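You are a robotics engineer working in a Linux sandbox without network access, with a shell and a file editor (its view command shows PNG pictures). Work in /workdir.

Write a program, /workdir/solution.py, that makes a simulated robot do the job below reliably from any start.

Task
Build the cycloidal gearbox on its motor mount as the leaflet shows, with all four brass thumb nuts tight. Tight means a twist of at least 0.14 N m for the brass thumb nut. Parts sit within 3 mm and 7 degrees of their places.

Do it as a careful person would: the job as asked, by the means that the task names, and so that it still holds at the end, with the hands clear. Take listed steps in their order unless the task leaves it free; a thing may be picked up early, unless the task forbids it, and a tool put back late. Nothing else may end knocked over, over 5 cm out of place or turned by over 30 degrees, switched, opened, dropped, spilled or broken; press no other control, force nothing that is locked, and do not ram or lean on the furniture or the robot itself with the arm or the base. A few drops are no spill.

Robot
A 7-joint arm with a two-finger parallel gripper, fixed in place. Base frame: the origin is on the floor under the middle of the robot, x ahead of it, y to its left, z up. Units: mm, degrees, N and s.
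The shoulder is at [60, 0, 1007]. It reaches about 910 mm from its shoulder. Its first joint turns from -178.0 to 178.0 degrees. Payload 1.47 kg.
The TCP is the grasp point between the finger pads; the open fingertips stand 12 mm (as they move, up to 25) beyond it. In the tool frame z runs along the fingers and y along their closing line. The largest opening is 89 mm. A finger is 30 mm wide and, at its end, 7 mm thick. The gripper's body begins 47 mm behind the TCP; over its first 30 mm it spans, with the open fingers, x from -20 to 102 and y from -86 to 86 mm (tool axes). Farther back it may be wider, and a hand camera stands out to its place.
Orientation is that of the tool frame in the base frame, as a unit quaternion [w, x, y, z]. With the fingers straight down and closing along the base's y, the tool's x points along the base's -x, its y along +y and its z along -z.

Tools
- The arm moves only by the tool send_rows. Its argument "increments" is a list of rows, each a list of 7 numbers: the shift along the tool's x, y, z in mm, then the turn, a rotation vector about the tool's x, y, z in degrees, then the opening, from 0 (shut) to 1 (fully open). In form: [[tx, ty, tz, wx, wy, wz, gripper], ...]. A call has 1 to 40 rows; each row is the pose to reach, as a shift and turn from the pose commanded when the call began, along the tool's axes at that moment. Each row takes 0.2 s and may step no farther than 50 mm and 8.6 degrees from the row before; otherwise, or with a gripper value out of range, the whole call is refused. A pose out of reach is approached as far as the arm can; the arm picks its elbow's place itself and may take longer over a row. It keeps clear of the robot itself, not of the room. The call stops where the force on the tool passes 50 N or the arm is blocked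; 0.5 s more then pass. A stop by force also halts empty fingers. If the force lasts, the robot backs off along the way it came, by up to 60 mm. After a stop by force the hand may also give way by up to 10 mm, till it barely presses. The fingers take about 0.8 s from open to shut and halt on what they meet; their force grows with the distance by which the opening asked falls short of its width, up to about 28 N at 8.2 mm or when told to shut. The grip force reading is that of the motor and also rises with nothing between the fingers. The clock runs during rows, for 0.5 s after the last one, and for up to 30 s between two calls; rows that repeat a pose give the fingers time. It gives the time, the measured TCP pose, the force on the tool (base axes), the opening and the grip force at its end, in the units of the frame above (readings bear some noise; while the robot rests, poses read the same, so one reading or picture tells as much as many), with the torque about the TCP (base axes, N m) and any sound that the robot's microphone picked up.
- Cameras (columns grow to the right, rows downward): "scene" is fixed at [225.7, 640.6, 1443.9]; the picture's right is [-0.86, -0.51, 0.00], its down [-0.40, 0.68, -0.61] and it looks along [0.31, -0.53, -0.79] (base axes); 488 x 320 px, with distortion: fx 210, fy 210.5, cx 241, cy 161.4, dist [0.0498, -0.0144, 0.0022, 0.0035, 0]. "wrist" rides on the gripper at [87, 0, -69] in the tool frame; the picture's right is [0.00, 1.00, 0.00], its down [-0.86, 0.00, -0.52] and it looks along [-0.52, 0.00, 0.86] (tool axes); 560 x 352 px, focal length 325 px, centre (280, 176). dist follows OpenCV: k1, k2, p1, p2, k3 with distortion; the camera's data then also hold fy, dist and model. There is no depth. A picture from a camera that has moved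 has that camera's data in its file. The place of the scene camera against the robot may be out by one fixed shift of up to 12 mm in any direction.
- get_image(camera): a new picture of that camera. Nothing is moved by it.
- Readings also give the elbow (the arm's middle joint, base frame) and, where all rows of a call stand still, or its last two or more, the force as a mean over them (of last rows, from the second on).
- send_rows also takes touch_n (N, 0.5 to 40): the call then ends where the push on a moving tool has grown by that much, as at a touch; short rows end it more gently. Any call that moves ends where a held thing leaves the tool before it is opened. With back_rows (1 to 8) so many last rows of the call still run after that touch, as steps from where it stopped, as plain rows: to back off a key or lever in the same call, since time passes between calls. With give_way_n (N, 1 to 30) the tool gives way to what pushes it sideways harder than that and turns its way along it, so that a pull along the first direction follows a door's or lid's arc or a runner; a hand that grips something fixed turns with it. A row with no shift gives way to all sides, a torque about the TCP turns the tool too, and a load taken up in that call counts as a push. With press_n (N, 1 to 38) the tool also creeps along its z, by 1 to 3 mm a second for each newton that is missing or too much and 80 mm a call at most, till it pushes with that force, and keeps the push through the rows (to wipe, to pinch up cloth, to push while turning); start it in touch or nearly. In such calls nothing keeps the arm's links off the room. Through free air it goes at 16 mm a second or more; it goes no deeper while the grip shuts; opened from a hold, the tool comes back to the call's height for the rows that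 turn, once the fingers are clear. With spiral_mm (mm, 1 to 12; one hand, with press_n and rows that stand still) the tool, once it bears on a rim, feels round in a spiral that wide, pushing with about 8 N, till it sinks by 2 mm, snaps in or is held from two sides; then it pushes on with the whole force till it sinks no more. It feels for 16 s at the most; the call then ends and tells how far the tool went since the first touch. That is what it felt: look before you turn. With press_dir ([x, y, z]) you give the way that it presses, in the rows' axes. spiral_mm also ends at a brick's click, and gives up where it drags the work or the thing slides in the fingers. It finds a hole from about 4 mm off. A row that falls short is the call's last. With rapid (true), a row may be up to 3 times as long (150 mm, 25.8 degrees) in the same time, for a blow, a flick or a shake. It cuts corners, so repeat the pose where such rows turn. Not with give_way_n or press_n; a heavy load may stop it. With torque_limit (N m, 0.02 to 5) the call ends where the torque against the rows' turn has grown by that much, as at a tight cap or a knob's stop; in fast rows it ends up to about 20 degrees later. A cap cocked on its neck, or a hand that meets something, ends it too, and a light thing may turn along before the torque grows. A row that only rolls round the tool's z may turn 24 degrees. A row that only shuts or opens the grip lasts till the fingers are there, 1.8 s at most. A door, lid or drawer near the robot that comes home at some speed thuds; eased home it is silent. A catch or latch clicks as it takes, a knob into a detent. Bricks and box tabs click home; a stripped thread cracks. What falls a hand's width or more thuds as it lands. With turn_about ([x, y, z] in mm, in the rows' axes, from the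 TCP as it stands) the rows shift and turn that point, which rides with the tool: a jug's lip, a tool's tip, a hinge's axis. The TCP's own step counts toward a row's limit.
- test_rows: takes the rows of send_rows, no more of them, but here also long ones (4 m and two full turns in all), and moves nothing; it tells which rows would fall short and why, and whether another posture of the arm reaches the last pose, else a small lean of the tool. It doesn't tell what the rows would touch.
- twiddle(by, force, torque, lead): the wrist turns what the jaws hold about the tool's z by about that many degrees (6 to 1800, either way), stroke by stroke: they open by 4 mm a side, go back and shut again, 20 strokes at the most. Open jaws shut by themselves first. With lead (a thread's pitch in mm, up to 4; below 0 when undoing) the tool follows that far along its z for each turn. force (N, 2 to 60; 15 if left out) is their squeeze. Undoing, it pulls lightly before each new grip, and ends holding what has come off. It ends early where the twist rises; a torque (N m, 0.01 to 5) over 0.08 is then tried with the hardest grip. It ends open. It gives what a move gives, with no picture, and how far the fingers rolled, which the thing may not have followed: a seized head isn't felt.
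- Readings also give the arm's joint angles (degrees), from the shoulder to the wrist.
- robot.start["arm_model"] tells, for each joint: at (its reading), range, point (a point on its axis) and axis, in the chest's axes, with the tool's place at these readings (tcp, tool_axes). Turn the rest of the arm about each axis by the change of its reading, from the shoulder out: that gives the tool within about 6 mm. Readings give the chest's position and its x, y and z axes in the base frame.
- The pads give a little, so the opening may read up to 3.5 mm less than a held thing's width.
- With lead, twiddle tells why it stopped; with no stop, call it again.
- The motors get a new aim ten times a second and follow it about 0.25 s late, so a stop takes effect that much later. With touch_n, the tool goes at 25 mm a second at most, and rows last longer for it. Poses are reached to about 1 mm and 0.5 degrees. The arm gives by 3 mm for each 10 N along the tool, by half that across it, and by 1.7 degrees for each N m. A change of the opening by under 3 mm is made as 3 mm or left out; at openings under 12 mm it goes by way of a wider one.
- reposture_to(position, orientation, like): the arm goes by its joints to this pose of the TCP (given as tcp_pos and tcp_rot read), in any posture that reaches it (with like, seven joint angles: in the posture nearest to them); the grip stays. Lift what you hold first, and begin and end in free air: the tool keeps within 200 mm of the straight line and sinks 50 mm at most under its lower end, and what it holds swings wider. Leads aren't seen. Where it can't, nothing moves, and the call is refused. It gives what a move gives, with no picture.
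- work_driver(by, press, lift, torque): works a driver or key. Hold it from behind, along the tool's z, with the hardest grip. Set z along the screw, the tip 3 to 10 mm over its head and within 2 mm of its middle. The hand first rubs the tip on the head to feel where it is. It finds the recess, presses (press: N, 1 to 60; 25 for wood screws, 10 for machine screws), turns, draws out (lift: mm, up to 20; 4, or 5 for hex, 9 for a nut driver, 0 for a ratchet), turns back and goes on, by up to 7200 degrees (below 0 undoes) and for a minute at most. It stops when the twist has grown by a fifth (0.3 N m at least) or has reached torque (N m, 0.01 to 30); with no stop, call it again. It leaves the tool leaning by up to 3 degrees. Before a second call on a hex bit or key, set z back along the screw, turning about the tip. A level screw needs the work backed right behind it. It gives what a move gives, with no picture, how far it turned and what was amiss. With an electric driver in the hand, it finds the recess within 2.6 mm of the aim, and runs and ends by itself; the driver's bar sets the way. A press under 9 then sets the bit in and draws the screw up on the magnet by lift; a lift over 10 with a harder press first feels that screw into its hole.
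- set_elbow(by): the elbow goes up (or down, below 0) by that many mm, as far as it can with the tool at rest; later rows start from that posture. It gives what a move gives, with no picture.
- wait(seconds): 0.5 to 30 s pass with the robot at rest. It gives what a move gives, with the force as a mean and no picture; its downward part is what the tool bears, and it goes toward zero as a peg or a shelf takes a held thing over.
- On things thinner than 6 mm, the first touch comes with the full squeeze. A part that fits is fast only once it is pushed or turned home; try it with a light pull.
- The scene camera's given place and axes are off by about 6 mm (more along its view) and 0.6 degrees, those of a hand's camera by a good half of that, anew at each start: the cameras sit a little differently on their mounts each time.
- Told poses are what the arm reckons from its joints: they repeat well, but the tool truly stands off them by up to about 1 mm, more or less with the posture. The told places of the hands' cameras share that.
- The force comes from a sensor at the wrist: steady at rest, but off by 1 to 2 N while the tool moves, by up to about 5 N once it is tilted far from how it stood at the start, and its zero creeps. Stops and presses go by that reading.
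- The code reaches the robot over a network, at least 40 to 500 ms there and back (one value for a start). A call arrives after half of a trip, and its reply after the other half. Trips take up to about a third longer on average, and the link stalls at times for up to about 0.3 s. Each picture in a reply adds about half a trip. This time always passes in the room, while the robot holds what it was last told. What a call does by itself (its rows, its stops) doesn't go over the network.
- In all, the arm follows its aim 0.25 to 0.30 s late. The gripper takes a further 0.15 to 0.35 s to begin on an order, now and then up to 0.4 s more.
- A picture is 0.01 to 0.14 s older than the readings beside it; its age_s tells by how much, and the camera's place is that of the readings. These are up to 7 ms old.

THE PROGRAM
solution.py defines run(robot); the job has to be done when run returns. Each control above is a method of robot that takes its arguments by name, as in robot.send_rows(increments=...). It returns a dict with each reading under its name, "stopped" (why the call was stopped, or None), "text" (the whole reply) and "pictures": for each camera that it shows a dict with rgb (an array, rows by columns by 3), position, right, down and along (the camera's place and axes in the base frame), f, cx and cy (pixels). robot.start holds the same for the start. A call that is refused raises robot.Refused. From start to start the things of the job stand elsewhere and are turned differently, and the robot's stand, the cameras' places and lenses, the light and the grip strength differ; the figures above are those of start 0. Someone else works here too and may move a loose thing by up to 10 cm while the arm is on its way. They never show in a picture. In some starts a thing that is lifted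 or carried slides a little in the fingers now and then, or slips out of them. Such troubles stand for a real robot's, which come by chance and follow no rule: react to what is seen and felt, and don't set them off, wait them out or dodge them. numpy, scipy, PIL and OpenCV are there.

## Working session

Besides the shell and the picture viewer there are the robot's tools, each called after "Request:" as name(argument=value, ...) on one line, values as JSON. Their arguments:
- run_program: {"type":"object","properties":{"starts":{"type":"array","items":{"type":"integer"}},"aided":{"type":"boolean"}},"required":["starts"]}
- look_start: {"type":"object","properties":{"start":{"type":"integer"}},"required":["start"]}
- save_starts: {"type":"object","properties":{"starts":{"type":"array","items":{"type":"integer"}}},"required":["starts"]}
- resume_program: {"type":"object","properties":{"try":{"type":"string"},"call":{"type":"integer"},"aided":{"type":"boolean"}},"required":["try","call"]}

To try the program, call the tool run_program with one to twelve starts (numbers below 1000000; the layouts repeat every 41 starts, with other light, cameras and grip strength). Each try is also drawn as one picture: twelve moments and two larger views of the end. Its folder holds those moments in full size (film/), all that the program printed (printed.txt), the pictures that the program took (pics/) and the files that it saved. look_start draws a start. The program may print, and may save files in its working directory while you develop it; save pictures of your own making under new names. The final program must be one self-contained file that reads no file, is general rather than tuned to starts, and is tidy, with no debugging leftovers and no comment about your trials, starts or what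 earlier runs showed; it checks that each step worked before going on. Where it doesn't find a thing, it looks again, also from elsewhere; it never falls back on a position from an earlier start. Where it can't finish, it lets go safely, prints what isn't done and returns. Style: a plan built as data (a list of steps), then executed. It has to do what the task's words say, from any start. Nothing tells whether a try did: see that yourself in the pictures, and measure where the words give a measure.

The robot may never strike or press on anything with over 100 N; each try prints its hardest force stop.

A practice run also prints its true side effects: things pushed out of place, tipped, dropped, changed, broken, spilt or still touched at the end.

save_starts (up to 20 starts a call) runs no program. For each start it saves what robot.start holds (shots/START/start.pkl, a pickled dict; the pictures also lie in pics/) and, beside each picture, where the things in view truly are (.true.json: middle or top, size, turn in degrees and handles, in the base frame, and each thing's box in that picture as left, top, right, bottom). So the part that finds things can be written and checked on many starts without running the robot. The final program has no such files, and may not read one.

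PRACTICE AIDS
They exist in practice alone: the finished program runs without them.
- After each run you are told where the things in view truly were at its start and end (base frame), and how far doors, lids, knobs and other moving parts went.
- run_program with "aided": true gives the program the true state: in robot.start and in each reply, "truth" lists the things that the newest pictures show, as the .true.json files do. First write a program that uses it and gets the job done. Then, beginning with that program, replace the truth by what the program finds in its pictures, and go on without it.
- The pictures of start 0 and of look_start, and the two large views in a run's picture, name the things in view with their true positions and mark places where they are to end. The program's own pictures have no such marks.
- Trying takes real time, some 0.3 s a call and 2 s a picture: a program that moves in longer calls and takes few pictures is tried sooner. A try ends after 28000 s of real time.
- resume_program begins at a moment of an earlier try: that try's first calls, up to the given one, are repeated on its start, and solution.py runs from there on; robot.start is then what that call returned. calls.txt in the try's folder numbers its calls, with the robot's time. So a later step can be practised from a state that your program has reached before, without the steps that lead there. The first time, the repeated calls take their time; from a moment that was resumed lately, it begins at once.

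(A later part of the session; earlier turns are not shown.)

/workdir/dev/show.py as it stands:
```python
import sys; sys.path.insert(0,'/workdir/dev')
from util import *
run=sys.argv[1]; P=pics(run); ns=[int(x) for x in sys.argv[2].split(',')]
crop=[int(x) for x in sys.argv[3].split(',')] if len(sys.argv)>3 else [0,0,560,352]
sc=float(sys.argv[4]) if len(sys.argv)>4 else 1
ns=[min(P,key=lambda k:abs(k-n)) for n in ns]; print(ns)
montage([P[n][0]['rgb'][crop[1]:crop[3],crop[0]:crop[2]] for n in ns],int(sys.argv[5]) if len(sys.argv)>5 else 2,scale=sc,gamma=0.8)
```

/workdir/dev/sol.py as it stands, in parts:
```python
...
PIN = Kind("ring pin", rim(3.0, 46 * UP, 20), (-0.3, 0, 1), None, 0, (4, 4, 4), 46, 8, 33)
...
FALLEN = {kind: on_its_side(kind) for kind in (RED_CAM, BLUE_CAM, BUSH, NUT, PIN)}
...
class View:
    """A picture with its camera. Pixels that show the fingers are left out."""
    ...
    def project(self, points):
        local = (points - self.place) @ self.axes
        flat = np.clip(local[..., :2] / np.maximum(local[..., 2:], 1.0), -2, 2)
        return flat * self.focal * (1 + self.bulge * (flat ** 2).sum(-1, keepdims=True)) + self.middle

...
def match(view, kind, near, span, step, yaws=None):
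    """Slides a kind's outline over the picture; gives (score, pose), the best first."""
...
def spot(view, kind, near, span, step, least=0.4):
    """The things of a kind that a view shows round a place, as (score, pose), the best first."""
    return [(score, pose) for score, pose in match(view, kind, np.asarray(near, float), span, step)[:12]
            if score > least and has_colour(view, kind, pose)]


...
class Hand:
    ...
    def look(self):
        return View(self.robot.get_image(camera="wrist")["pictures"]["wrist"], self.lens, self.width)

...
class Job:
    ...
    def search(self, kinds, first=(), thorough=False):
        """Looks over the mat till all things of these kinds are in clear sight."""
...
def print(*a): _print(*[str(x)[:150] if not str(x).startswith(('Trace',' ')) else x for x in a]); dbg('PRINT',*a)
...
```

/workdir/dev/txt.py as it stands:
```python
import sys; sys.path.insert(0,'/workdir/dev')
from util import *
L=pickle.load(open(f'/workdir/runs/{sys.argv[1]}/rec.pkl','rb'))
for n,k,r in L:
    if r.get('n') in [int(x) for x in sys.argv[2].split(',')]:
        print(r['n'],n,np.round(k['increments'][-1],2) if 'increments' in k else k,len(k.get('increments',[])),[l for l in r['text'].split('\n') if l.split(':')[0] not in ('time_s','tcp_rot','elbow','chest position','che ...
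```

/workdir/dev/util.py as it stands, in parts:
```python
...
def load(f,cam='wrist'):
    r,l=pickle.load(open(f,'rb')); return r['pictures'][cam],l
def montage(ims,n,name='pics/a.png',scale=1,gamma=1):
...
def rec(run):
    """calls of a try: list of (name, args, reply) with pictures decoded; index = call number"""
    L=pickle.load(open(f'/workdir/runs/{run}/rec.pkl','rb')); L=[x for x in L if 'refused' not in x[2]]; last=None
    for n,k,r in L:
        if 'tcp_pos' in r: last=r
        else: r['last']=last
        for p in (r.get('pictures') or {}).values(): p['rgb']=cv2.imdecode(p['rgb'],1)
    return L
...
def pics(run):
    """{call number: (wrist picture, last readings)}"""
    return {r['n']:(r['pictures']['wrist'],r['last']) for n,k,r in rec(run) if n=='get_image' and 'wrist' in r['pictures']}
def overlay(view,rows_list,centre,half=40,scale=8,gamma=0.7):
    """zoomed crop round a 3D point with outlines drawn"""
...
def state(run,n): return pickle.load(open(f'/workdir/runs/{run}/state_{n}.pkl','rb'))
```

```bash
cd /workdir && python3 dev/txt.py 020_start22 82 | cut -c1-900; cat > dev/track.py <<'E'
import sys; sys.path.insert(0,'/workdir/dev')
from util import *
def pose(r):
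    w,x,y,z=r['tcp_rot']; return np.array(r['tcp_pos'],float),Rot.from_quat([x,y,z,w])
def track(run):
    L=pickle.load(open(f'/workdir/runs/{run}/rec.pkl','rb'))
    cp,cr=pose(L[0][2]); out=[]; prev=L[0][2]
    for n,k,r in L[1:]:
        if 'tcp_pos' not in r or n=='get_image': continue
        p,R=pose(r)
        if n=='send_rows' and not r['stopped'] and 'press_n' not in k:
            row=np.array(k['increments'][-1]); d=cr.apply(row[:3]); cp=cp+d; cr=cr*Rot.from_rotvec(row[3:6],degrees=True)
            out.append((r['n'],d,p-cp,(R*cr.inv()).as_rotvec(degrees=True),np.array(r['joint angles'])-prev['joint angles'],r))
        else:
            cp,cr=p,R; out.append((r['n'],None,None,None,None,r))
        prev=r
    return out
if __name__=='__main__':
    for n,d,e,er,dj,r in track(sys.argv[1]):
        if int(sys.argv[2])<=n<=int(sys.argv[3]):
            if d is None: print(n,'reset',r['tcp_pos'],r['contact_force'])
            else: print(n,'d',d.round(1),'err',e.round(1),er.round(2),'dj',dj.round(1),'F',r['contact_force'])
E
python3 dev/track.py 020_start22 38 100
```

```text
82 send_rows [ 0.04  0.07 18.4   0.    0.    0.    0.  ] 7 ['tcp_pos: [602.3, -13.0, 826.8]', 'contact_force: [-1.0, 0.0, 2.4]', 'moment: [0.03, 0.0, -0.01]', 'width: 56.6', 'joint angles: [5.0, 23.8, -7.0, 110.0, 4.1, 46.4, 8.5]', "joints allow a turn about the tool's z of: [200.0, -220.0]"] ["joints allow a turn about the tool's z of", 'n']
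39 d [   0.8    1.  -121.3] err [ 0.1  0.7 -0.1] [ 0.19 -0.04 -0.24] dj [ -2.3   9.6   2.9   8.5   0.1 -18.3 -17.9] F [0.0, -0.4, 0.1]
40 d [ -0.2  -0.7 -59.9] err [-0.   0.4 -0.4] [ 0.1   0.03 -0.1 ] dj [ 1.5  7.  -1.6  1.2  2.3 -8.1 -2.2] F [0.0, -0.4, 0.0]
41 d [0. 0. 0.] err [ 0.1  0.4 -0.1] [ 0.1   0.03 -0.1 ] dj [0.1 0.  0.  0.  0.  0.  0. ] F [0.0, 0.2, -0.1]
42 d [-0.  0. 20.] err [ 0.2  0.5 -0.1] [ 0.07  0.12 -0.1 ] dj [ 0.  -2.5 -0.1 -0.1 -0.5  2.6  0.3] F [0.0, -0.2, 0.0]
43 d [-0.2  0.5 40. ] err [0.1 0.6 0.7] [ 0.21 -0.34 -0.1 ] dj [ 0.1 -5.  -0.1 -0.5 -0.9  4.8  0.7] F [0.0, -0.5, -0.4]
44 d [  0.7   0.4 121. ] err [-0.3  0.4  0. ] [ 0.03 -0.27 -0.1 ] dj [-0.2 -9.1  0.3 -9.1 -1.8 18.7  1.3] F [-0.1, -0.3, -0.4]
45 d [ 14.8 -40.4   0.3] err [-0.6  0.5 -0.2] [ 0.02 -0.27  0.06] dj [  5.    2.5 -10.7  -2.9   3.    0.9 122.5] F [0.0, -0.1, -0.3]
46 d [ 14.9 -40.5   0.5] err [-0.6  0.1  0.3] [ 0.35 -0.18  0.04] dj [ 10.5   4.8 -17.6  -3.8   6.9   1.6 120.6] F [0.3, 0.0, 0.0]
47 d [ -0.2   0.  -63.9] err [-0.5  0.4  0.1] [ 0.25 -0.35  0.04] dj [-0.7  4.   1.5  5.9  2.7 -9.6 -1.7] F [0.1, -0.2, -0.2]
48 d [ -0.1  -0.  -24.6] err [-0.7  0.4  0.2] [ 0.11 -0.27  0.17] dj [-0.6  2.2  0.8  1.3  1.4 -2.9 -1. ] F [0.0, -0.5, 0.0]
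49 d [ -0.2  -0.1 -33.8] err [-0.1  0.8  2.2] [ 0.11 -0.27  0.17] dj [-1.   3.2  1.4  1.2  2.3 -4.  -1.5] F [-2.2, -0.2, 4.4]
50 d [0. 0. 0.] err [-0.1  0.7  2.2] [ 0.11 -0.27  0.17] dj [0.  0.  0.  0.  0.  0.  0.1] F [-0.3, -0.1, 0.1]
51 d [ 0.3  0.1 60. ] err [-0.5 -0.1  0.7] [ 0.04 -0.31  0.17] dj [ 1.5 -5.4 -2.1 -2.9 -3.9  7.6  2.5] F [-0.1, -0.4, 0.0]
53 d [ 0.3  0.  61.5] err [-0.2 -0.1  0.7] [ 0.25 -0.51  0.17] dj [ 0.5 -4.1 -1.1 -5.4 -2.9  8.6  1.7] F [0.0, -0.4, -0.2]
54 d [  85.1 -133.    -0.2] err [-0.4  0.1  0.1] [-0.07 -0.26 -0.16] dj [ -33.6   20.3   21.8  -33.3   -3.7   10.8 -147.4] F [-0.1, -0.4, -0.2]
56 d [   0.5   -0.6 -121.1] err [-0.3 -0.1 -0.2] [0.07 0.08 0.09] dj [ -0.4   5.8   1.3  10.4   1.5 -15.9  -1.6] F [0.0, -0.2, 0.1]
57 d [  0.6   0.1 -59.7] err [ 0.2 -0.1 -0. ] [ 0.16 -0.28 -0.24] dj [-0.3  4.9  0.8  2.   0.8 -7.5  0. ] F [0.0, -0.5, -0.2]
58 d [0. 0. 0.] err [ 0.1 -0.   0.2] [ 0.16 -0.28 -0.24] dj [0.  0.  0.  0.1 0.  0.  0. ] F [0.1, -0.4, 0.1]
59 d [ 0.1  0.1 20. ] err [-0.2  0.3  0.3] [ 0.3  -0.3  -0.24] dj [ 0.1 -1.9 -0.2 -0.2 -0.3  2.   0.2] F [-0.1, -0.3, -0.6]
60 d [-0.1 -0.3 39.5] err [-0.   0.3  0.3] [ 0.1  -0.3  -0.24] dj [ 0.4 -3.5 -0.6 -0.9 -0.9  4.2  0.6] F [-0.3, -0.5, -0.3]
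61 d [  0.6   0.2 121.9] err [-1.   0.3 -0.6] [-0.09 -0.26 -0.24] dj [ -0.4  -5.5  -0.4 -11.1  -1.4  16.6   1. ] F [-0.3, -0.4, -0.3]
62 d [-87.  133.1   1.5] err [-0.5  0.6  0.3] [ 0.02 -0.15 -0.13] dj [ 10.6 -22.5   4.   32.8  -4.4 -10.4   3.1] F [0.0, -0.4, -0.6]
63 d [ -0.1   0.  -64.7] err [-0.3  0.6  0.3] [ 0.14 -0.03 -0.13] dj [-0.2  3.9  0.3  5.7  0.6 -9.4 -0.3] F [-0.2, -0.2, -0.3]
64 d [ -0.1  -0.1 -39.5] err [0.2 0.4 0.4] [ 0.25 -0.15 -0.03] dj [-0.2  3.2  0.3  2.5  0.6 -6.  -0.4] F [-0.2, -0.2, -0.4]
65 reset [602.9, -13.2, 830.6] [-0.4, -0.3, 0.1]
66 d [0. 0. 0.] err [0.1 0.  0. ] [0. 0. 0.] dj [0. 0. 0. 0. 0. 0. 0.] F [-0.2, -0.1, 0.1]
67 d [-0. -0. 60.] err [-0.3  0.1 -0.2] [ 0.11 -0.    0.11] dj [ 0.2 -5.2 -0.4 -3.2 -1.2  8.3  0.8] F [-0.1, -0.5, 0.0]
69 d [ 0.   0.1 59.6] err [-0.6  0.2 -0.1] [-0.34 -0.11 -0.  ] dj [ 0.4 -3.8 -0.2 -5.  -1.5  8.6  1.1] F [0.0, 0.0, -0.1]
70 d [ -79.1 -189.1   -1.1] err [-0.1 -0.   0.4] [-0.23 -0.13  0.11] dj [-12.9  -6.3  -9.5   8.8   1.1  -1.9 -10.3] F [-0.1, -0.2, -0.1]
72 d [  -0.9    0.7 -124.8] err [-0.   0.   0.3] [ 0.01 -0.04  0.28] dj [ -1.6  10.4   1.9   8.7   4.7 -18.4  -5.3] F [-0.2, -0.2, 0.0]
73 d [  0.2  -0.5 -59.9] err [ 0.4 -0.4  0.4] [-0.23 -0.13  0.44] dj [-1.4  7.3  2.   1.2  3.  -8.6 -2. ] F [-0.2, -0.4, 0.2]
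74 d [0. 0. 0.] err [0.1 0.  0.3] [-0.12 -0.14 -0.02] dj [ 0.  -0.1 -0.1  0.   0.1  0.   0.3] F [0.0, -0.3, 0.1]
75 d [ 0. -0. 20.] err [-0.5 -0.  -0.1] [-0.22 -0.12 -0.02] dj [ 0.5 -2.5 -0.7 -0.1 -1.2  2.6  0.7] F [0.0, -0.5, -0.5]
76 d [ 0.5 -0.1 40.4] err [ 0.  -0.3  0.8] [-0.32 -0.1  -0.02] dj [ 0.8 -4.8 -1.1 -1.1 -2.3  5.7  1.6] F [-0.1, -0.6, -0.5]
77 d [  0.2  -0.7 124.4] err [ 0.3 -0.1  0.6] [-0.05  0.12  0.09] dj [  0.8 -10.2  -1.2  -9.   -4.2  18.9   2.9] F [0.1, -0.5, -0.4]
78 d [ 78.  190.    0.5] err [-0.5  0.5  0.4] [-0.19 -0.1   0.03] dj [13.1  6.1  9.4 -8.3 -1.   1.7 25.3] F [0.1, -0.1, -0.1]
79 d [  0.4  -0.3 -67.1] err [-0.6  0.6 -0. ] [-0.28 -0.08  0.03] dj [-0.3  4.3  0.4  5.6  0.7 -9.9 -0.5] F [-0.2, -0.2, -0.1]
81 d [  0.2  -0.2 -39.1] err [-0.3  0.1 -0.6] [-0.04  0.01  0.03] dj [-0.6  3.6  0.5  1.9  1.1 -5.1 -1.4] F [-0.3, -0.1, -0.3]
82 d [  0.    0.  -18.4] err [-0.2  0.3  1.7] [-0.05 -0.1  -0.09] dj [ 0.   1.5  0.1  0.6  0.2 -2.3 -0.1] F [-1.0, 0.0, 2.4]
83 d [0. 0. 0.] err [-0.1  0.1 -0.4] [-0.05 -0.1  -0.09] dj [-0.1  0.2  0.1  0.1  0.  -0.3  0. ] F [0.1, -0.2, 0.0]
84 d [ 0.1 -0.1 60. ] err [-0.4 -0.  -0.1] [ 0.17 -0.15  0.03] dj [ 0.3 -5.4 -0.4 -3.  -1.   8.4  0.7] F [-0.2, -0.1, -0.5]
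86 d [ 0.2  0.2 65. ] err [-0.9 -0.1 -0. ] [-0.09 -0.38  0.03] dj [ 0.3 -4.1 -0.3 -5.4 -1.3  9.3  0.9] F [0.1, -0.1, -0.3]
87 d [-115.6  -18.9    0.6] err [-0.3  0.3 -0.4] [-0.23 -0.09 -0.1 ] dj [  -5.7  -21.1    3.8   25.3   -2.5   -3.9 -153.6] F [0.0, -0.2, -0.1]
89 d [  -1.2    0.4 -122.2] err [ 0.1 -0.2 -0.1] [ 0.03 -0.06 -0.07] dj [ -0.1  11.5  -0.3   9.6   1.7 -21.3  -1.6] F [-0.2, 0.1, -0.1]
90 d [ -0.3   0.1 -60.2] err [-0.3 -0.5 -0.4] [-0.08 -0.02 -0.03] dj [ -0.3   8.8   0.6   1.5   0.5 -10.4  -0.2] F [-0.1, -0.2, -0.1]
91 d [0. 0. 0.] err [-0.3 -0.4 -0.3] [-0.01 -0.17 -0.03] dj [ 0.  -0.1  0.   0.   0.   0.   0. ] F [-0.1, -0.3, -0.4]
92 d [ 0.1 -0.  20. ] err [-0.5 -0.2  0.1] [ 0.02 -0.19 -0.03] dj [ 0.  -3.3 -0.1 -0.1 -0.5  3.4  0.4] F [-0.1, -0.5, -0.4]
93 d [ 0.8 -0.  39.8] err [ 0.1 -0.5  0.1] [ 0.05 -0.22 -0.03] dj [-0.1 -5.4  0.  -1.4 -0.7  6.9  0.4] F [-0.4, -0.2, 0.0]
94 d [  0.5   0.1 121.8] err [-0.2  0.5  0. ] [ 0.08 -0.24  0.12] dj [  0.1 -11.7   0.2  -9.2  -0.9  20.8   0.9] F [-0.5, -0.3, -0.5]
95 d [111.8  17.8  -0.4] err [-0.7  0.3 -0.2] [-0.11  0.02  0.26] dj [  4.6  21.   -2.6 -25.3   2.    4.8 161.1] F [-0.2, -0.2, -0.3]
96 d [  0.4   0.6 -63. ] err [-0.4  0.2  0. ] [-0.08 -0.28  0.26] dj [ 3.   3.7 -3.2  5.9  2.1 -9.8 -1.5] F [-0.1, -0.3, -0.1]
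97 d [ -0.4  -0.  -25. ] err [-0.5  0.3  0.1] [-0.06 -0.17 -0.07] dj [-0.1  2.   0.2  1.5  0.5 -3.4  0.1] F [0.0, -0.1, -0.4]
98 d [ -0.1   0.  -24.8] err [-0.   0.2  1.7] [ 0.06 -0.19 -0.07] dj [-0.3  2.2  0.3  1.   0.6 -3.2 -0.4] F [-0.8, 0.2, 3.6]
99 d [0. 0. 0.] err [-0.7 -0.1 -0.1] [ 0.06 -0.19 -0.07] dj [ 0.   0.1  0.   0.2  0.  -0.3  0. ] F [-0.1, 0.1, 0.1]
100 d [ 0.2  0.1 60. ] err [-0.7  0.3 -0.4] [-0.08 -0.18 -0.07] dj [ 0.5 -4.9 -0.5 -3.6 -1.5  8.7  1.2] F [0.0, -0.1, -0.5]
```

```bash
cd /workdir && cat > dev/yaws.py <<'E'
import sys,re; sys.path.insert(0,'/workdir/dev')
from util import *
def wrap(a,p): return (a+p/2)%p-p/2
for run in sys.argv[1:]:
    L=pickle.load(open(f'/workdir/runs/{run}/rec.pkl','rb')); log=open(f'/workdir/runs/{run}/log.txt').read()
    m=re.search(r'mount \[([^\]]*)\]',log)
    if not m: continue
    M=np.array(m.group(1).split(),float); y0=round(M[3]/5)*5
    for n,k,r in L:
        for x in r.get('truth') or []:
            if 'mount' in x['name'] and 'yaw' in x: y0=M[3]+wrap(x['yaw']-M[3],90)
    steps=[(int(a),int(b)) for a,b in re.findall(r'@(\d+) --- step (\d+)',log)]
    print('==',run,M,y0); y0=M[3]
    hist={}
    for n,k,r in L:
        for x in r.get('truth') or []:
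            for w,p,o in (('red cam',360,0),('blue cam',360,0),('orange',360/7,0),('teal',360/7,180),('flange',360/7,0)):
                if w in x['name'] and np.hypot(*(np.array(x['centre'][:2])-M[:2]))<5 and x['centre'][2]<(850 if w=='flange' else 830):
                    h=hist.setdefault(w,[]); v=round(wrap(x['yaw']-y0-o,p))
                    if not h or h[-1][1]!=v: h.append((r.get('n'),v))
    for k,h in hist.items(): print(' ',k,' '.join(f"s{max([b for a,b in steps if a<n],default=0)}#{n}:{v}" for n,v in h))
E
python3 dev/yaws.py 020_start22 020_start2 020_start10 020_start7 018_start12 018_start26 018_start5 | cut -c1-260; python3 dev/yaws.py 020_start12 | cut -c1-200
```

```text
== 020_start22 [600.   -12.86 740.58   0.01] 0
  red cam s2#49:6 s3#65:1 s4#82:-7 s4#83:-8
  orange s4#81:0 s12#251:1 s16#340:-1
  blue cam s5#98:0 s6#138:-1 s12#258:0 s14#290:-1
  teal s7#170:0 s9#202:1 s12#251:2 s12#252:1 s14#287:2 s16#337:1 s16#339:0 s16#340:-1
  flange s16#334:-8 s16#337:-2 s16#341:-3
== 020_start2 [636.65 -99.3  740.38 270.06] 270
  red cam s2#49:-4 s2#50:-3 s2#56:-1 s3#72:1 s4#104:3
  orange s4#103:0 s5#127:-1 s7#161:0 s7#163:-1 s16#327:-2 s16#329:-3 s16#330:-4 s16#333:-5 s18#373:-4
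  blue cam s5#120:-7 s5#121:-6 s5#127:-4 s6#144:-3 s7#160:-5 s7#161:1 s7#162:0 s14#285:-1 s16#322:-2
  teal s7#160:0 s13#263:-1 s16#327:-3 s16#329:-5 s16#330:-6
  flange s16#321:-22 s16#324:-16 s16#327:-10 s16#332:-7
== 020_start10 [556.28 344.79 740.38 315.11] 315
  red cam s2#63:-3 s3#83:-2 s4#112:-1
  orange s4#111:0 s7#168:-1 s16#335:-2 s16#338:-7 s16#341:-6
  blue cam s5#128:2 s5#129:1 s5#135:2 s6#152:1 s7#168:0 s13#275:-1 s13#276:-2 s16#332:-3 s16#338:-4 s16#340:-3 s16#342:-4
  teal s7#168:1 s12#254:0 s13#275:-1 s14#297:0 s16#335:-3 s16#336:-4 s16#337:-7 s16#338:-8 s16#340:-7
  flange s16#332:-15 s16#335:-9 s16#338:-8 s16#340:-5 s18#392:-6 s20#461:-9 s21#482:-8
== 020_start7 [592.34 379.02 740.18 315.04] 315
  red cam s2#63:2 s2#70:3 s3#103:5 s3#104:6 s4#120:-2 s4#121:-7 s6#191:-6 s6#192:-7 s16#381:-6
  orange s4#119:0 s16#380:-1 s16#381:-2
  blue cam s5#168:-11 s5#174:-8 s5#175:-7 s6#190:-6 s6#191:0 s6#193:2 s6#194:4 s6#196:3 s7#213:2 s10#261:3 s16#372:2 s16#379:1 s16#383:2
  teal s7#213:0 s10#262:1 s12#293:0 s13#309:-1 s14#325:0 s14#326:-1 s15#341:0 s16#378:-2 s16#379:-4 s16#380:-5 s16#381:-6 s16#383:-5
  flange s16#372:-17 s16#375:-12 s16#378:-6 s17#404:-5
== 018_start12 [ 488.59 -150.45  740.68  270.01] 270
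  red cam s2#51:-1 s2#54:6 s2#60:5 s3#78:4 s3#79:5 s4#95:3 s6#139:4
  orange s4#94:0 s4#95:-1 s4#96:0 s8#173:-1 s14#275:0 s14#276:1 s14#278:2
  blue cam s5#121:-4 s6#139:-3 s7#156:0 s7#157:-1 s8#173:0 s14#275:-1 s14#276:-5 s14#294:-6 s14#341:-5
  teal s7#155:1 s8#173:0 s14#276:-2 s14#294:-3
== 018_start26 [344.32 415.77 739.98 314.9 ] 315
  red cam s2#50:-4 s2#53:4 s3#70:2 s4#88:0 s4#89:2 s4#90:0 s7#151:-1 s7#152:0 s9#188:-1
  orange s4#86:0 s4#88:-1 s4#89:0 s9#188:-1
  blue cam s5#107:-2 s5#110:5 s5#113:-10 s5#118:-7 s6#134:-6 s7#151:-1 s7#152:0 s9#188:1 s9#189:0
  teal s7#150:0 s9#188:3
== 018_start5 [486.94 486.04 740.78 314.83] 315
  red cam s2#50:-1 s2#53:6 s2#56:-7 s2#59:6 s2#60:7 s3#77:0 s4#95:5 s6#183:4
  orange s4#93:1 s16#400:-2
  blue cam s5#136:-6 s5#139:1 s5#142:-13 s5#146:-12 s5#149:-3 s6#182:-1 s7#216:-2 s7#217:-1 s16#391:-2 s16#397:-3 s16#400:-4
  teal s7#215:1 s12#303:0 s15#356:1 s16#400:-5 s16#401:-4
  flange s16#388:22 s16#391:-24 s16#394:-17 s16#397:-12 s16#400:-5
== 020_start12 [ 488.53 -150.48  740.78  269.96] 270
  red cam s2#50:-4 s2#52:0 s4#84:-1 s4#85:-3 s4#88:-4 s4#89:-5 s5#109:-6
  orange s4#83:0 s4#84:-1 s4#85:0 s5#109:-1 s6#125:0 s7#142:-1 s8#158:0 s15#314:1 s15#318:0 s15#321:1 s15#333:2 s15#402:1 s15#410:0 s15#413:2 s15#416:3
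  blue cam s5#104:-6 s5#105:-7 s5#110:-6 s6#128:-4 s7#142:-1 s7#143:0 s14#264:-1 s15#310:0 s15#329:-1 s15#330:-2 s15#333:-4 s15#334:-5 s15#356:-6 s15#371:-7 s15#383:-8 s15#413:-7
  teal s7#142:0 s8#158:1 s14#264:0 s15#302:-1 s15#309:0 s15#310:2 s15#314:3 s15#318:4 s15#321:6 s15#325:9 s15#326:10 s15#329:13 s15#333:16 s15#334:14 s15#402:13 s15#410:6 s15#413:7
  flange s15#301:-3 s15#305:-1 s15#309:3 s15#313:5 s15#317:9 s15#321:11 s15#325:14 s15#329:17 s15#333:20 s15#336:23 s15#340:-25 s15#344:-22 s15#348:-18 s15#352:-16 s15#356:-12 s15#360:-9 s15#364:-7 s1
```

```bash
cd /workdir && sed -n '/step 18/,/step 20/p' runs/020_start10/log.txt | cut -c1-200 | grep -v "w88" | head -90
```

```text
@361 --- step 18 screw on thumb nut 1
@364 A 0.91 [716.9  411.23 740.38  -0.  ] 1.0
@364 take [716.9  411.23 740.38  -0.  ] roll -2.05 tilt -15 0 False room 22.2 34
   #365 send t654.8 [716.9, 410.5, 829.0] F[-0.9, -0.2, 1.0] Mz-0.01 w33.9 j3=8.5 j7=5.2  
   #366 send t657.8 [715.5, 410.4, 770.6] F[-0.9, 0.1, 0.9] Mz-0.02 w33.9 j3=7.8 j7=5.8 {'touch_n': 4} 
   #367 send t659.0 [715.5, 410.6, 770.7] F[-1.2, 0.2, 1.0] Mz-0.02 w19.2 j3=7.8 j7=5.8  
   #368 send t660.5 [715.7, 410.5, 790.1] F[-1.0, -0.3, 0.4] Mz-0.01 w19.2 j3=8.0 j7=5.5 {'touch_n': 15} 
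   #369 send t661.7 [716.1, 410.9, 829.8] F[-1.1, 0.2, 0.8] Mz-0.02 w19.2 j3=8.2 j7=5.2  
   #370 send t663.5 [699.1, 400.1, 950.7] F[-0.8, 0.2, 0.7] Mz-0.04 w19.2 j3=8.7 j7=4.8  
   #371 send t666.1 [374.6, 380.7, 949.6] F[-1.0, -0.1, 0.6] Mz-0.03 w19.2 j3=21.0 j7=-1.5  
   #372 send t668.0 [374.9, 379.2, 829.5] F[-0.7, 0.1, 0.7] Mz-0.02 w19.2 j3=19.6 j7=6.7  
   #373 send t670.7 [375.6, 379.5, 778.2] F[-0.6, 0.2, 0.4] Mz-0.03 w19.2 j3=13.9 j7=13.0 {'touch_n': 4} 
   #374 send t672.3 [375.4, 379.5, 770.7] F[-1.1, -0.2, 1.5] Mz-0.03 w19.2 j3=12.7 j7=14.0 {'touch_n': 1.5} row 5: TOUCH
@374 set down [376.43 380.72 740.39  19.97] roll 0.0 -15
   #375 send t673.5 [375.4, 379.5, 770.7] F[-0.9, 0.1, 0.8] Mz-0.03 w29.4 j3=12.7 j7=14.0  
   #376 send t675.4 [375.5, 379.3, 830.8] F[-0.7, 0.2, 1.1] Mz-0.04 w29.4 j3=20.1 j7=6.6  
   #377 send t677.3 [376.0, 379.3, 950.1] F[-0.8, 0.1, 1.1] Mz-0.04 w89.0 j3=22.3 j7=-2.0  
   #378 send t679.7 [376.4, 381.1, 949.9] F[-0.5, 0.0, 0.2] Mz0.0 w89.0 j3=23.0 j7=2.4  
@379 A 0.88 [376.83 380.7  740.38  -0.  ] 1.0
@379 take [376.83 380.7  740.38  -0.  ] roll -0.23 tilt 0 0 True room 30.16 34
   #380 send t682.3 [376.9, 380.1, 828.9] F[-0.3, -0.1, 0.3] Mz0.0 w33.6 j3=21.5 j7=6.7  
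   #381 send t685.4 [377.2, 381.0, 769.3] F[-0.4, 0.1, 0.2] Mz0.0 w33.6 j3=18.9 j7=9.9 {'touch_n': 4} 
   #382 send t686.8 [377.1, 380.7, 769.1] F[0.0, 0.1, 0.4] Mz0.0 w19.2 j3=18.9 j7=9.9  
   #383 send t688.3 [376.9, 380.3, 788.5] F[-0.3, 0.2, 0.0] Mz-0.01 w19.2 j3=19.9 j7=8.8 {'touch_n': 15} 
   #384 send t689.5 [377.2, 381.5, 830.1] F[0.0, 0.0, 0.2] Mz0.0 w19.2 j3=21.6 j7=6.8  
   #385 send t691.1 [377.2, 381.6, 948.8] F[-0.5, -0.2, -0.4] Mz-0.01 w19.2 j3=23.4 j7=2.5  
   #386 send t693.4 [613.4, 345.2, 949.8] F[-0.4, 0.1, -0.2] Mz0.0 w19.2 j3=14.9 j7=-8.6  
   #387 send t695.2 [612.7, 344.9, 887.1] F[-0.5, -0.1, 0.0] Mz0.0 w19.2 j3=14.5 j7=-8.1  
   #388 send t696.6 [612.8, 345.0, 884.3] F[-0.5, 0.1, 0.1] Mz-0.01 w19.2 j3=14.4 j7=-7.6  
   #389 send t698.6 [612.6, 345.1, 873.3] F[-0.6, 0.2, 0.5] Mz0.0 w19.2 j3=14.3 j7=-7.4 {'touch_n': 6} row 7: TOUCH
@389 offer [-0.35  0.06  6.  ]
   #390 twid t760.9 [613.2, 345.1, 869.4] F[-0.4, 0.1, 0.4] Mz-0.01 w29.4 j3=-19.1 j7=159.5 {'by': 1800, 'lead': 1.0, 'torque': 0.22} 
@390 twiddle 1080.0 869.4
   #391 twid t820.5 [612.6, 344.8, 867.1] F[0.1, 0.2, 0.3] Mz0.0 w29.4 j3=-19.7 j7=159.9 {'by': 1800, 'lead': 1.0, 'torque': 0.22} 
@391 twiddle 900.0 867.1
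   #392 twid t864.2 [613.2, 344.0, 866.3] F[0.2, -0.1, -0.1] Mz0.0 w29.4 j3=23.9 j7=-67.5 {'by': 1800, 'lead': 1.0, 'torque': 0.22} the twist at the wrist rose to the torque asked for
@392 twiddle 234.0 866.3
   #393 send t865.0 [613.3, 344.0, 866.3] F[0.2, -0.2, 0.0] Mz0.0 w29.4 j3=23.9 j7=-67.5  
   #394 send t866.8 [613.3, 344.4, 926.6] F[-0.1, 0.0, 0.0] Mz0.0 w29.4 j3=24.6 j7=-68.5  
@395 confirm [(0.8, array([0., 0.]))] -0.0
@395 --- step 19 screw on thumb nut 2
   #396 send t868.7 [613.7, 343.7, 949.8] F[0.1, 0.1, 0.1] Mz0.0 w89.0 j3=24.7 j7=-69.0  
   #397 send t872.3 [643.2, 440.4, 950.2] F[-0.2, 0.0, 0.6] Mz-0.01 w89.0 j3=12.3 j7=0.3  
@398 A 0.91 [663.54 453.78 740.38   0.  ] 1.0
@398 take [663.54 453.78 740.38   0.  ] roll 3.08 tilt -10 0 False room 28.92 34
   #399 send t874.7 [660.8, 451.2, 828.3] F[-0.5, 0.1, 0.6] Mz-0.01 w33.9 j3=11.4 j7=0.4  
   #400 send t877.8 [660.7, 450.7, 768.8] F[-0.3, 0.0, 0.5] Mz-0.01 w33.9 j3=10.6 j7=0.9 {'touch_n': 4} 
   #401 send t879.0 [660.7, 450.8, 769.0] F[-0.6, 0.3, 0.9] Mz-0.01 w19.8 j3=10.6 j7=0.9  
   #402 send t880.5 [660.7, 451.5, 788.4] F[-0.1, 0.1, 0.5] Mz-0.02 w19.8 j3=10.7 j7=0.8 {'touch_n': 15} 
   #403 send t881.6 [660.9, 451.4, 829.2] F[0.1, 0.2, 0.1] Mz0.0 w19.8 j3=10.9 j7=0.5  
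   #404 send t883.6 [645.1, 438.1, 949.8] F[-0.5, 0.1, 0.0] Mz-0.02 w19.8 j3=11.8 j7=0.0  
   #405 send t886.0 [373.7, 377.4, 950.0] F[-0.2, 0.2, 0.2] Mz-0.01 w19.8 j3=20.8 j7=-1.2  
   #406 send t887.8 [374.3, 376.5, 828.5] F[-0.8, 0.1, 0.0] Mz-0.02 w19.8 j3=19.7 j7=5.7  
   #407 send t890.5 [373.4, 378.0, 777.5] F[-0.4, 0.2, 0.1] Mz-0.02 w19.8 j3=16.5 j7=9.8 {'touch_n': 4} 
   #408 send t892.1 [373.3, 377.9, 769.4] F[-0.1, 0.2, 0.3] Mz-0.01 w19.8 j3=15.7 j7=10.6 {'touch_n': 1.5} row 5: TOUCH
@408 set down [375.84 381.12 740.79  10.54] roll 0.0 -10
   #409 send t893.3 [373.3, 377.9, 769.4] F[0.0, 0.2, 0.4] Mz-0.01 w30.1 j3=15.7 j7=10.6  
   #410 send t895.2 [373.3, 377.6, 829.2] F[-0.1, 0.0, 0.4] Mz-0.01 w30.1 j3=20.0 j7=6.2  
@413 A 0.87 [376.05 380.81 740.38  -0.  ] 1.0
@413 take [376.05 380.81 740.38  -0.  ] roll -0.31 tilt 0 0 True room 30.64 34
   #414 send t902.7 [375.8, 379.8, 828.6] F[0.0, 0.1, -0.1] Mz0.0 w33.6 j3=20.9 j7=6.6  
   #415 send t905.8 [376.1, 380.7, 768.8] F[0.0, -0.1, 0.0] Mz0.0 w33.6 j3=18.4 j7=9.8 {'touch_n': 4} 
   #416 send t907.2 [376.1, 380.8, 768.9] F[-0.1, 0.2, -0.1] Mz0.0 w19.8 j3=18.3 j7=10.2  
   #417 send t908.7 [376.7, 380.9, 789.2] F[-0.1, -0.2, -0.2] Mz0.0 w19.8 j3=19.7 j7=8.2 {'touch_n': 15} 
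   #418 send t909.7 [375.2, 381.2, 828.9] F[0.0, 0.1, -0.4] Mz0.0 w19.8 j3=21.0 j7=7.3  
   #419 send t911.3 [375.7, 381.2, 949.5] F[0.1, 0.0, -0.5] Mz0.0 w19.8 j3=22.8 j7=2.7  
   #420 send t913.2 [500.3, 344.9, 950.5] F[-0.3, 0.0, -0.1] Mz-0.01 w19.8 j3=17.3 j7=-3.5  
   #421 send t915.0 [499.6, 344.5, 887.1] F[0.0, -0.1, -0.4] Mz0.0 w19.8 j3=16.6 j7=-2.2  
   #422 send t916.4 [499.9, 344.7, 882.7] F[0.2, 0.0, -0.3] Mz0.0 w19.8 j3=16.6 j7=-2.0  
   #423 send t918.3 [499.5, 344.8, 873.3] F[-0.1, 0.1, 0.6] Mz0.01 w19.8 j3=16.5 j7=-1.8 {'touch_n': 6} row 7: TOUCH
@423 offer [-0.19  0.3   6.2 ]
   #424 twid t980.3 [499.5, 344.7, 870.1] F[0.1, 0.1, 0.0] Mz0.0 w30.7 j3=-9.1 j7=160.9 {'by': 1800, 'lead': 1.0, 'torque': 0.22} 
@424 twiddle 1070.0 870.1
   #425 twid t1040.3 [499.5, 344.7, 867.7] F[0.8, -0.4, -0.1] Mz-0.01 w30.7 j3=-9.5 j7=161.6 {'by': 1800, 'lead': 1.0, 'torque': 0.22} 
@425 twiddle 900.0 867.7
   #426 twid t1083.4 [499.7, 345.1, 866.4] F[0.6, 0.1, -0.1] Mz0.0 w30.7 j3=24.3 j7=-45.8 {'by': 1800, 'lead': 1.0, 'torque': 0.22} the twist at the wrist rose to the torque asked for
@426 twiddle 234.0 866.4
   #427 send t1084.2 [499.7, 345.1, 866.4] F[0.5, 0.1, 0.1] Mz0.0 w30.7 j3=24.3 j7=-45.8  
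   #428 send t1086.0 [499.4, 345.8, 926.3] F[0.4, 0.3, -0.1] Mz-0.01 w30.7 j3=25.5 j7=-47.5  
@429 confirm [(0.82, array([0., 0.]))] -0.0
@429 --- step 20 screw on thumb nut 3
```

```bash
cd /workdir && cat > dev/m3.py <<'E'
import sys; sys.path.insert(0,'/workdir/dev')
from util import *
from sol import *
ims=[]
for run in ('020_start22','020_start2','020_start10'):
    L=rec(run); fl=None
    for n,k,r in L:
        if n!='get_image': continue
        for x in r.get('truth') or []:
            if 'flange' in x['name']:
                v=View(r['pictures']['wrist']); c=np.array(x['centre'])
                d=c-v.place; ang=np.degrees(np.arctan2(np.hypot(*d[:2]),-d[2])); p=v.project(c[None])[0]
                if 20<p[0]<540 and 20<p[1]<332 and (ang>36 or np.linalg.norm(d)<150) and r['n']<345:
                    im=overlay(v,[],c,half=int(40*325/np.linalg.norm(d))+4,scale=4); im=cv2.resize(im,(256,256))
                    cv2.putText(im,f"{run[-2:]} {r['n']} a{ang:.0f} d{np.linalg.norm(d):.0f}",(2,14),0,0.5,(255,255,0)); ims.append(im)
print(len(ims)); montage(ims[::max(1,len(ims)//15)][:15],5)
E
python3 dev/m3.py
```

```text
30
```

View /workdir/pics/a.png

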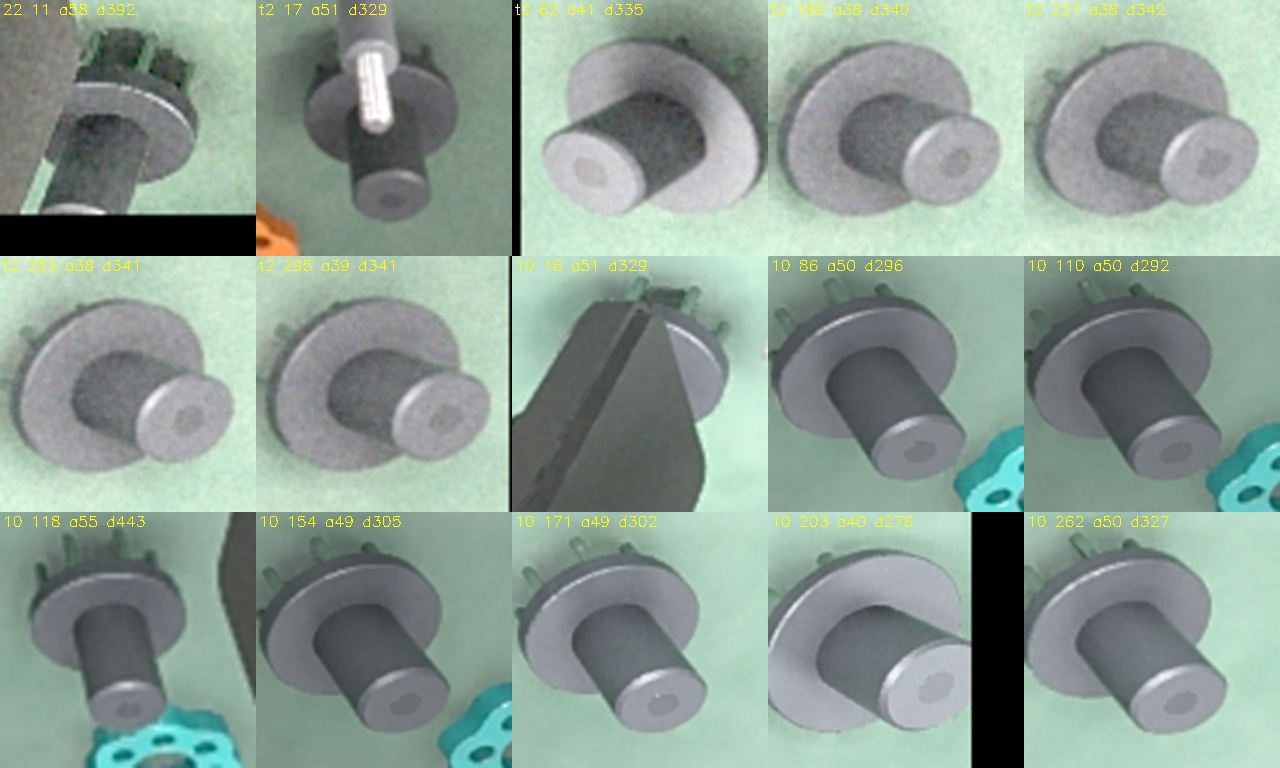

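```bash
cd /workdir && grep "@62 search" runs/020_start26/log.txt; python3 dev/show.py 020_start26 51,56,58,60
```

```text
@62 search [('ring p', 311, 489, 0.86), ('ring p', 322, 495, 0.81), ('ring p', 304, 490, 0.81), ('ring p', 260, 438, 0.75), ('ring p', 253, 439, 0.73), ('ring p', 58, 510, 0.72), ('ring p', 50, 543, 0.69), ('ring p', 65, 510, 0.69)]
[51, 56, 58, 60]
```

View /workdir/pics/a.png

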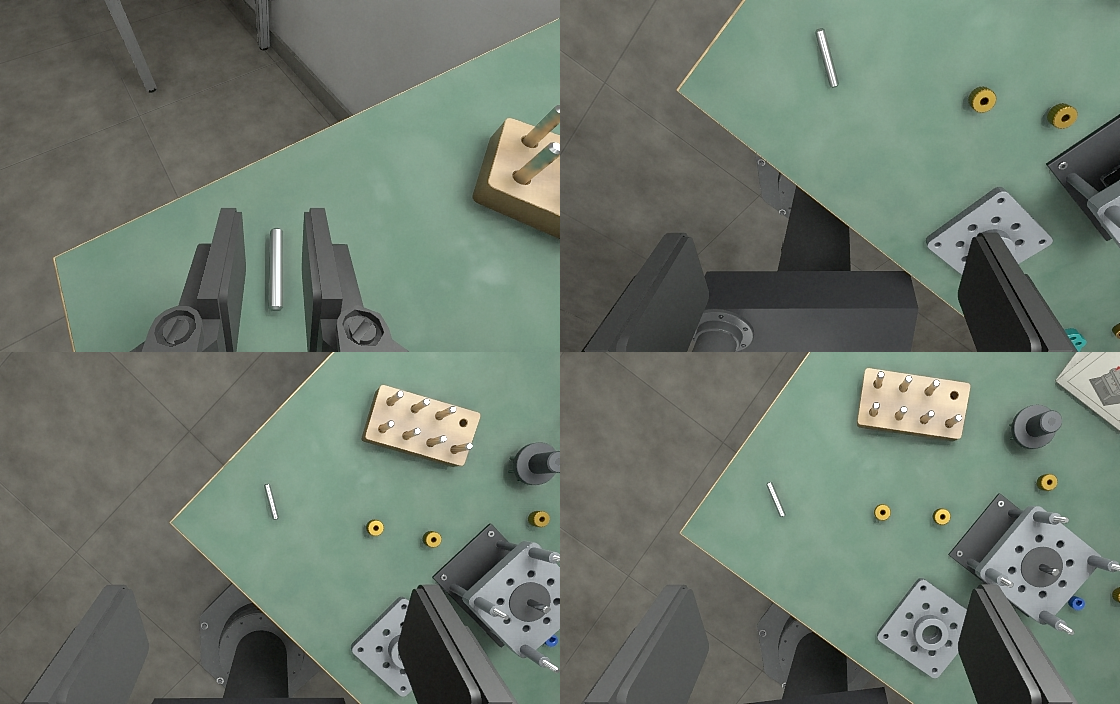

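```bash
cd /workdir && cat > dev/m3.py <<'E'
import sys; sys.path.insert(0,'/workdir/dev')
from util import *
from sol import *
L=rec('020_start26'); st=state('020_start26',37)
print([(j['range']) for j in L[0][2]['arm_model']['joints']] if 'joints' in L[0][2]['arm_model'] else L[0][2]['arm_model'].keys())
for n,k,r in L:
    if r.get('n') in (41,45,46,47,48,52,53,55,57,79,80,81,83): print(r['n'],r['tcp_pos'],r['joint angles'],r['elbow'])
P=pics('020_start26')
for n in (56,58,60,62):
    v=View(P[n][0],st['lens'],88)
    print(n,[(round(float(s),2),p.round(0)) for s,p in match(v,FALLEN[PIN],np.array([150,500,740.]),300,1.0)[:4]], [round(float(s),2) for s,p in spot(v,FALLEN[PIN],np.array([150,500,740.]),300,1.0)])
E
python3 dev/m3.py
```

```text
dict_keys(['at', 'range', 'point', 'axis', 'slides', 'tcp', 'tool_axes'])
41 [289.8, 618.5, 801.1] [58.1, 59.0, 7.5, 56.1, 16.8, 75.9, 61.4] [200.9, 240.0, 1114.0]
45 [286.0, 609.1, 949.8] [57.5, 51.4, 8.4, 45.6, 16.3, 92.9, 67.3] [194.0, 225.0, 1149.0]
46 [60.4, 496.5, 949.8] [23.2, 8.4, 50.6, 155.8, -36.3, -43.8, 6.5] [113.9, 66.9, 1292.2]
47 [60.4, 495.9, 810.0] [42.2, 44.8, 34.9, 151.5, -19.9, -61.0, -29.2] [215.1, 182.0, 1183.9]
48 [59.9, 496.0, 765.0] [45.1, 55.0, 30.9, 146.8, -21.7, -65.1, -33.5] [228.0, 208.0, 1138.1]
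52 [59.5, 495.5, 949.6] [21.9, 8.4, 52.5, 156.4, -34.7, -43.9, 5.0] [113.1, 66.2, 1292.1]
53 [60.0, 495.9, 950.4] [-29.1, -13.3, 114.7, 112.3, 13.8, 62.9, -10.3] [5.9, 85.0, 1286.9]
55 [59.7, 495.9, 949.8] [86.0, 5.7, 4.1, 113.2, -0.4, 60.9, 0.4] [61.9, 81.0, 1293.1]
57 [60.1, 494.3, 1058.6] [84.7, -14.7, 4.9, 125.6, 1.7, 45.0, -1.3] [53.1, -22.9, 1304.0]
79 [468.1, 89.1, 950.4] [11.9, -1.0, 0.4, 119.3, 0.0, 71.7, 0.0] [106.1, 10.1, 1301.0]
80 [444.1, 264.3, 950.2] [111.2, -39.6, -78.5, 164.6, 12.6, -36.2, -50.0] [173.0, -148.0, 1238.8]
81 [443.8, 263.8, 832.5] [138.3, -59.3, -115.8, 160.6, -2.6, -55.9, -61.7] [288.1, -140.1, 1137.2]
83 [443.4, 263.5, 950.1] [111.1, -38.6, -78.9, 165.0, 11.0, -36.8, -48.4] [171.0, -145.0, 1242.0]
56 [(0.7, array([ 53., 526., 740., 104.])), (0.46, array([297., 396., 740., 139.])), (0.44, array([ 55., 367., 740., 134.])), (0.43, array([283., 410., 7 [0.7, 0.46, 0.44, 0.43, 0.43]
58 [(0.62, array([ 53., 527., 740., 104.])), (0.48, array([318., 480., 740.,  43.])), (0.44, array([281., 443., 740.,  48.])), (0.44, array([ 43., 379.,  [0.62, 0.48, 0.44, 0.44, 0.42, 0.41, 0.41]
60 [(0.64, array([ 53., 526., 740., 104.])), (0.56, array([101., 324., 740., 134.])), (0.46, array([ 66., 357., 740., 130.])), (0.46, array([396., 316.,  [0.64, 0.56, 0.46, 0.46, 0.44, 0.42, 0.41, 0.41, 0.4, 0.4]
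62 [(0.45, array([176., 643., 740.,  74.])), (0.45, array([281., 442., 740.,  43.])), (0.44, array([200., 657., 740., 165.])), (0.44, array([171., 624.,  [0.45, 0.41, 0.4]
```

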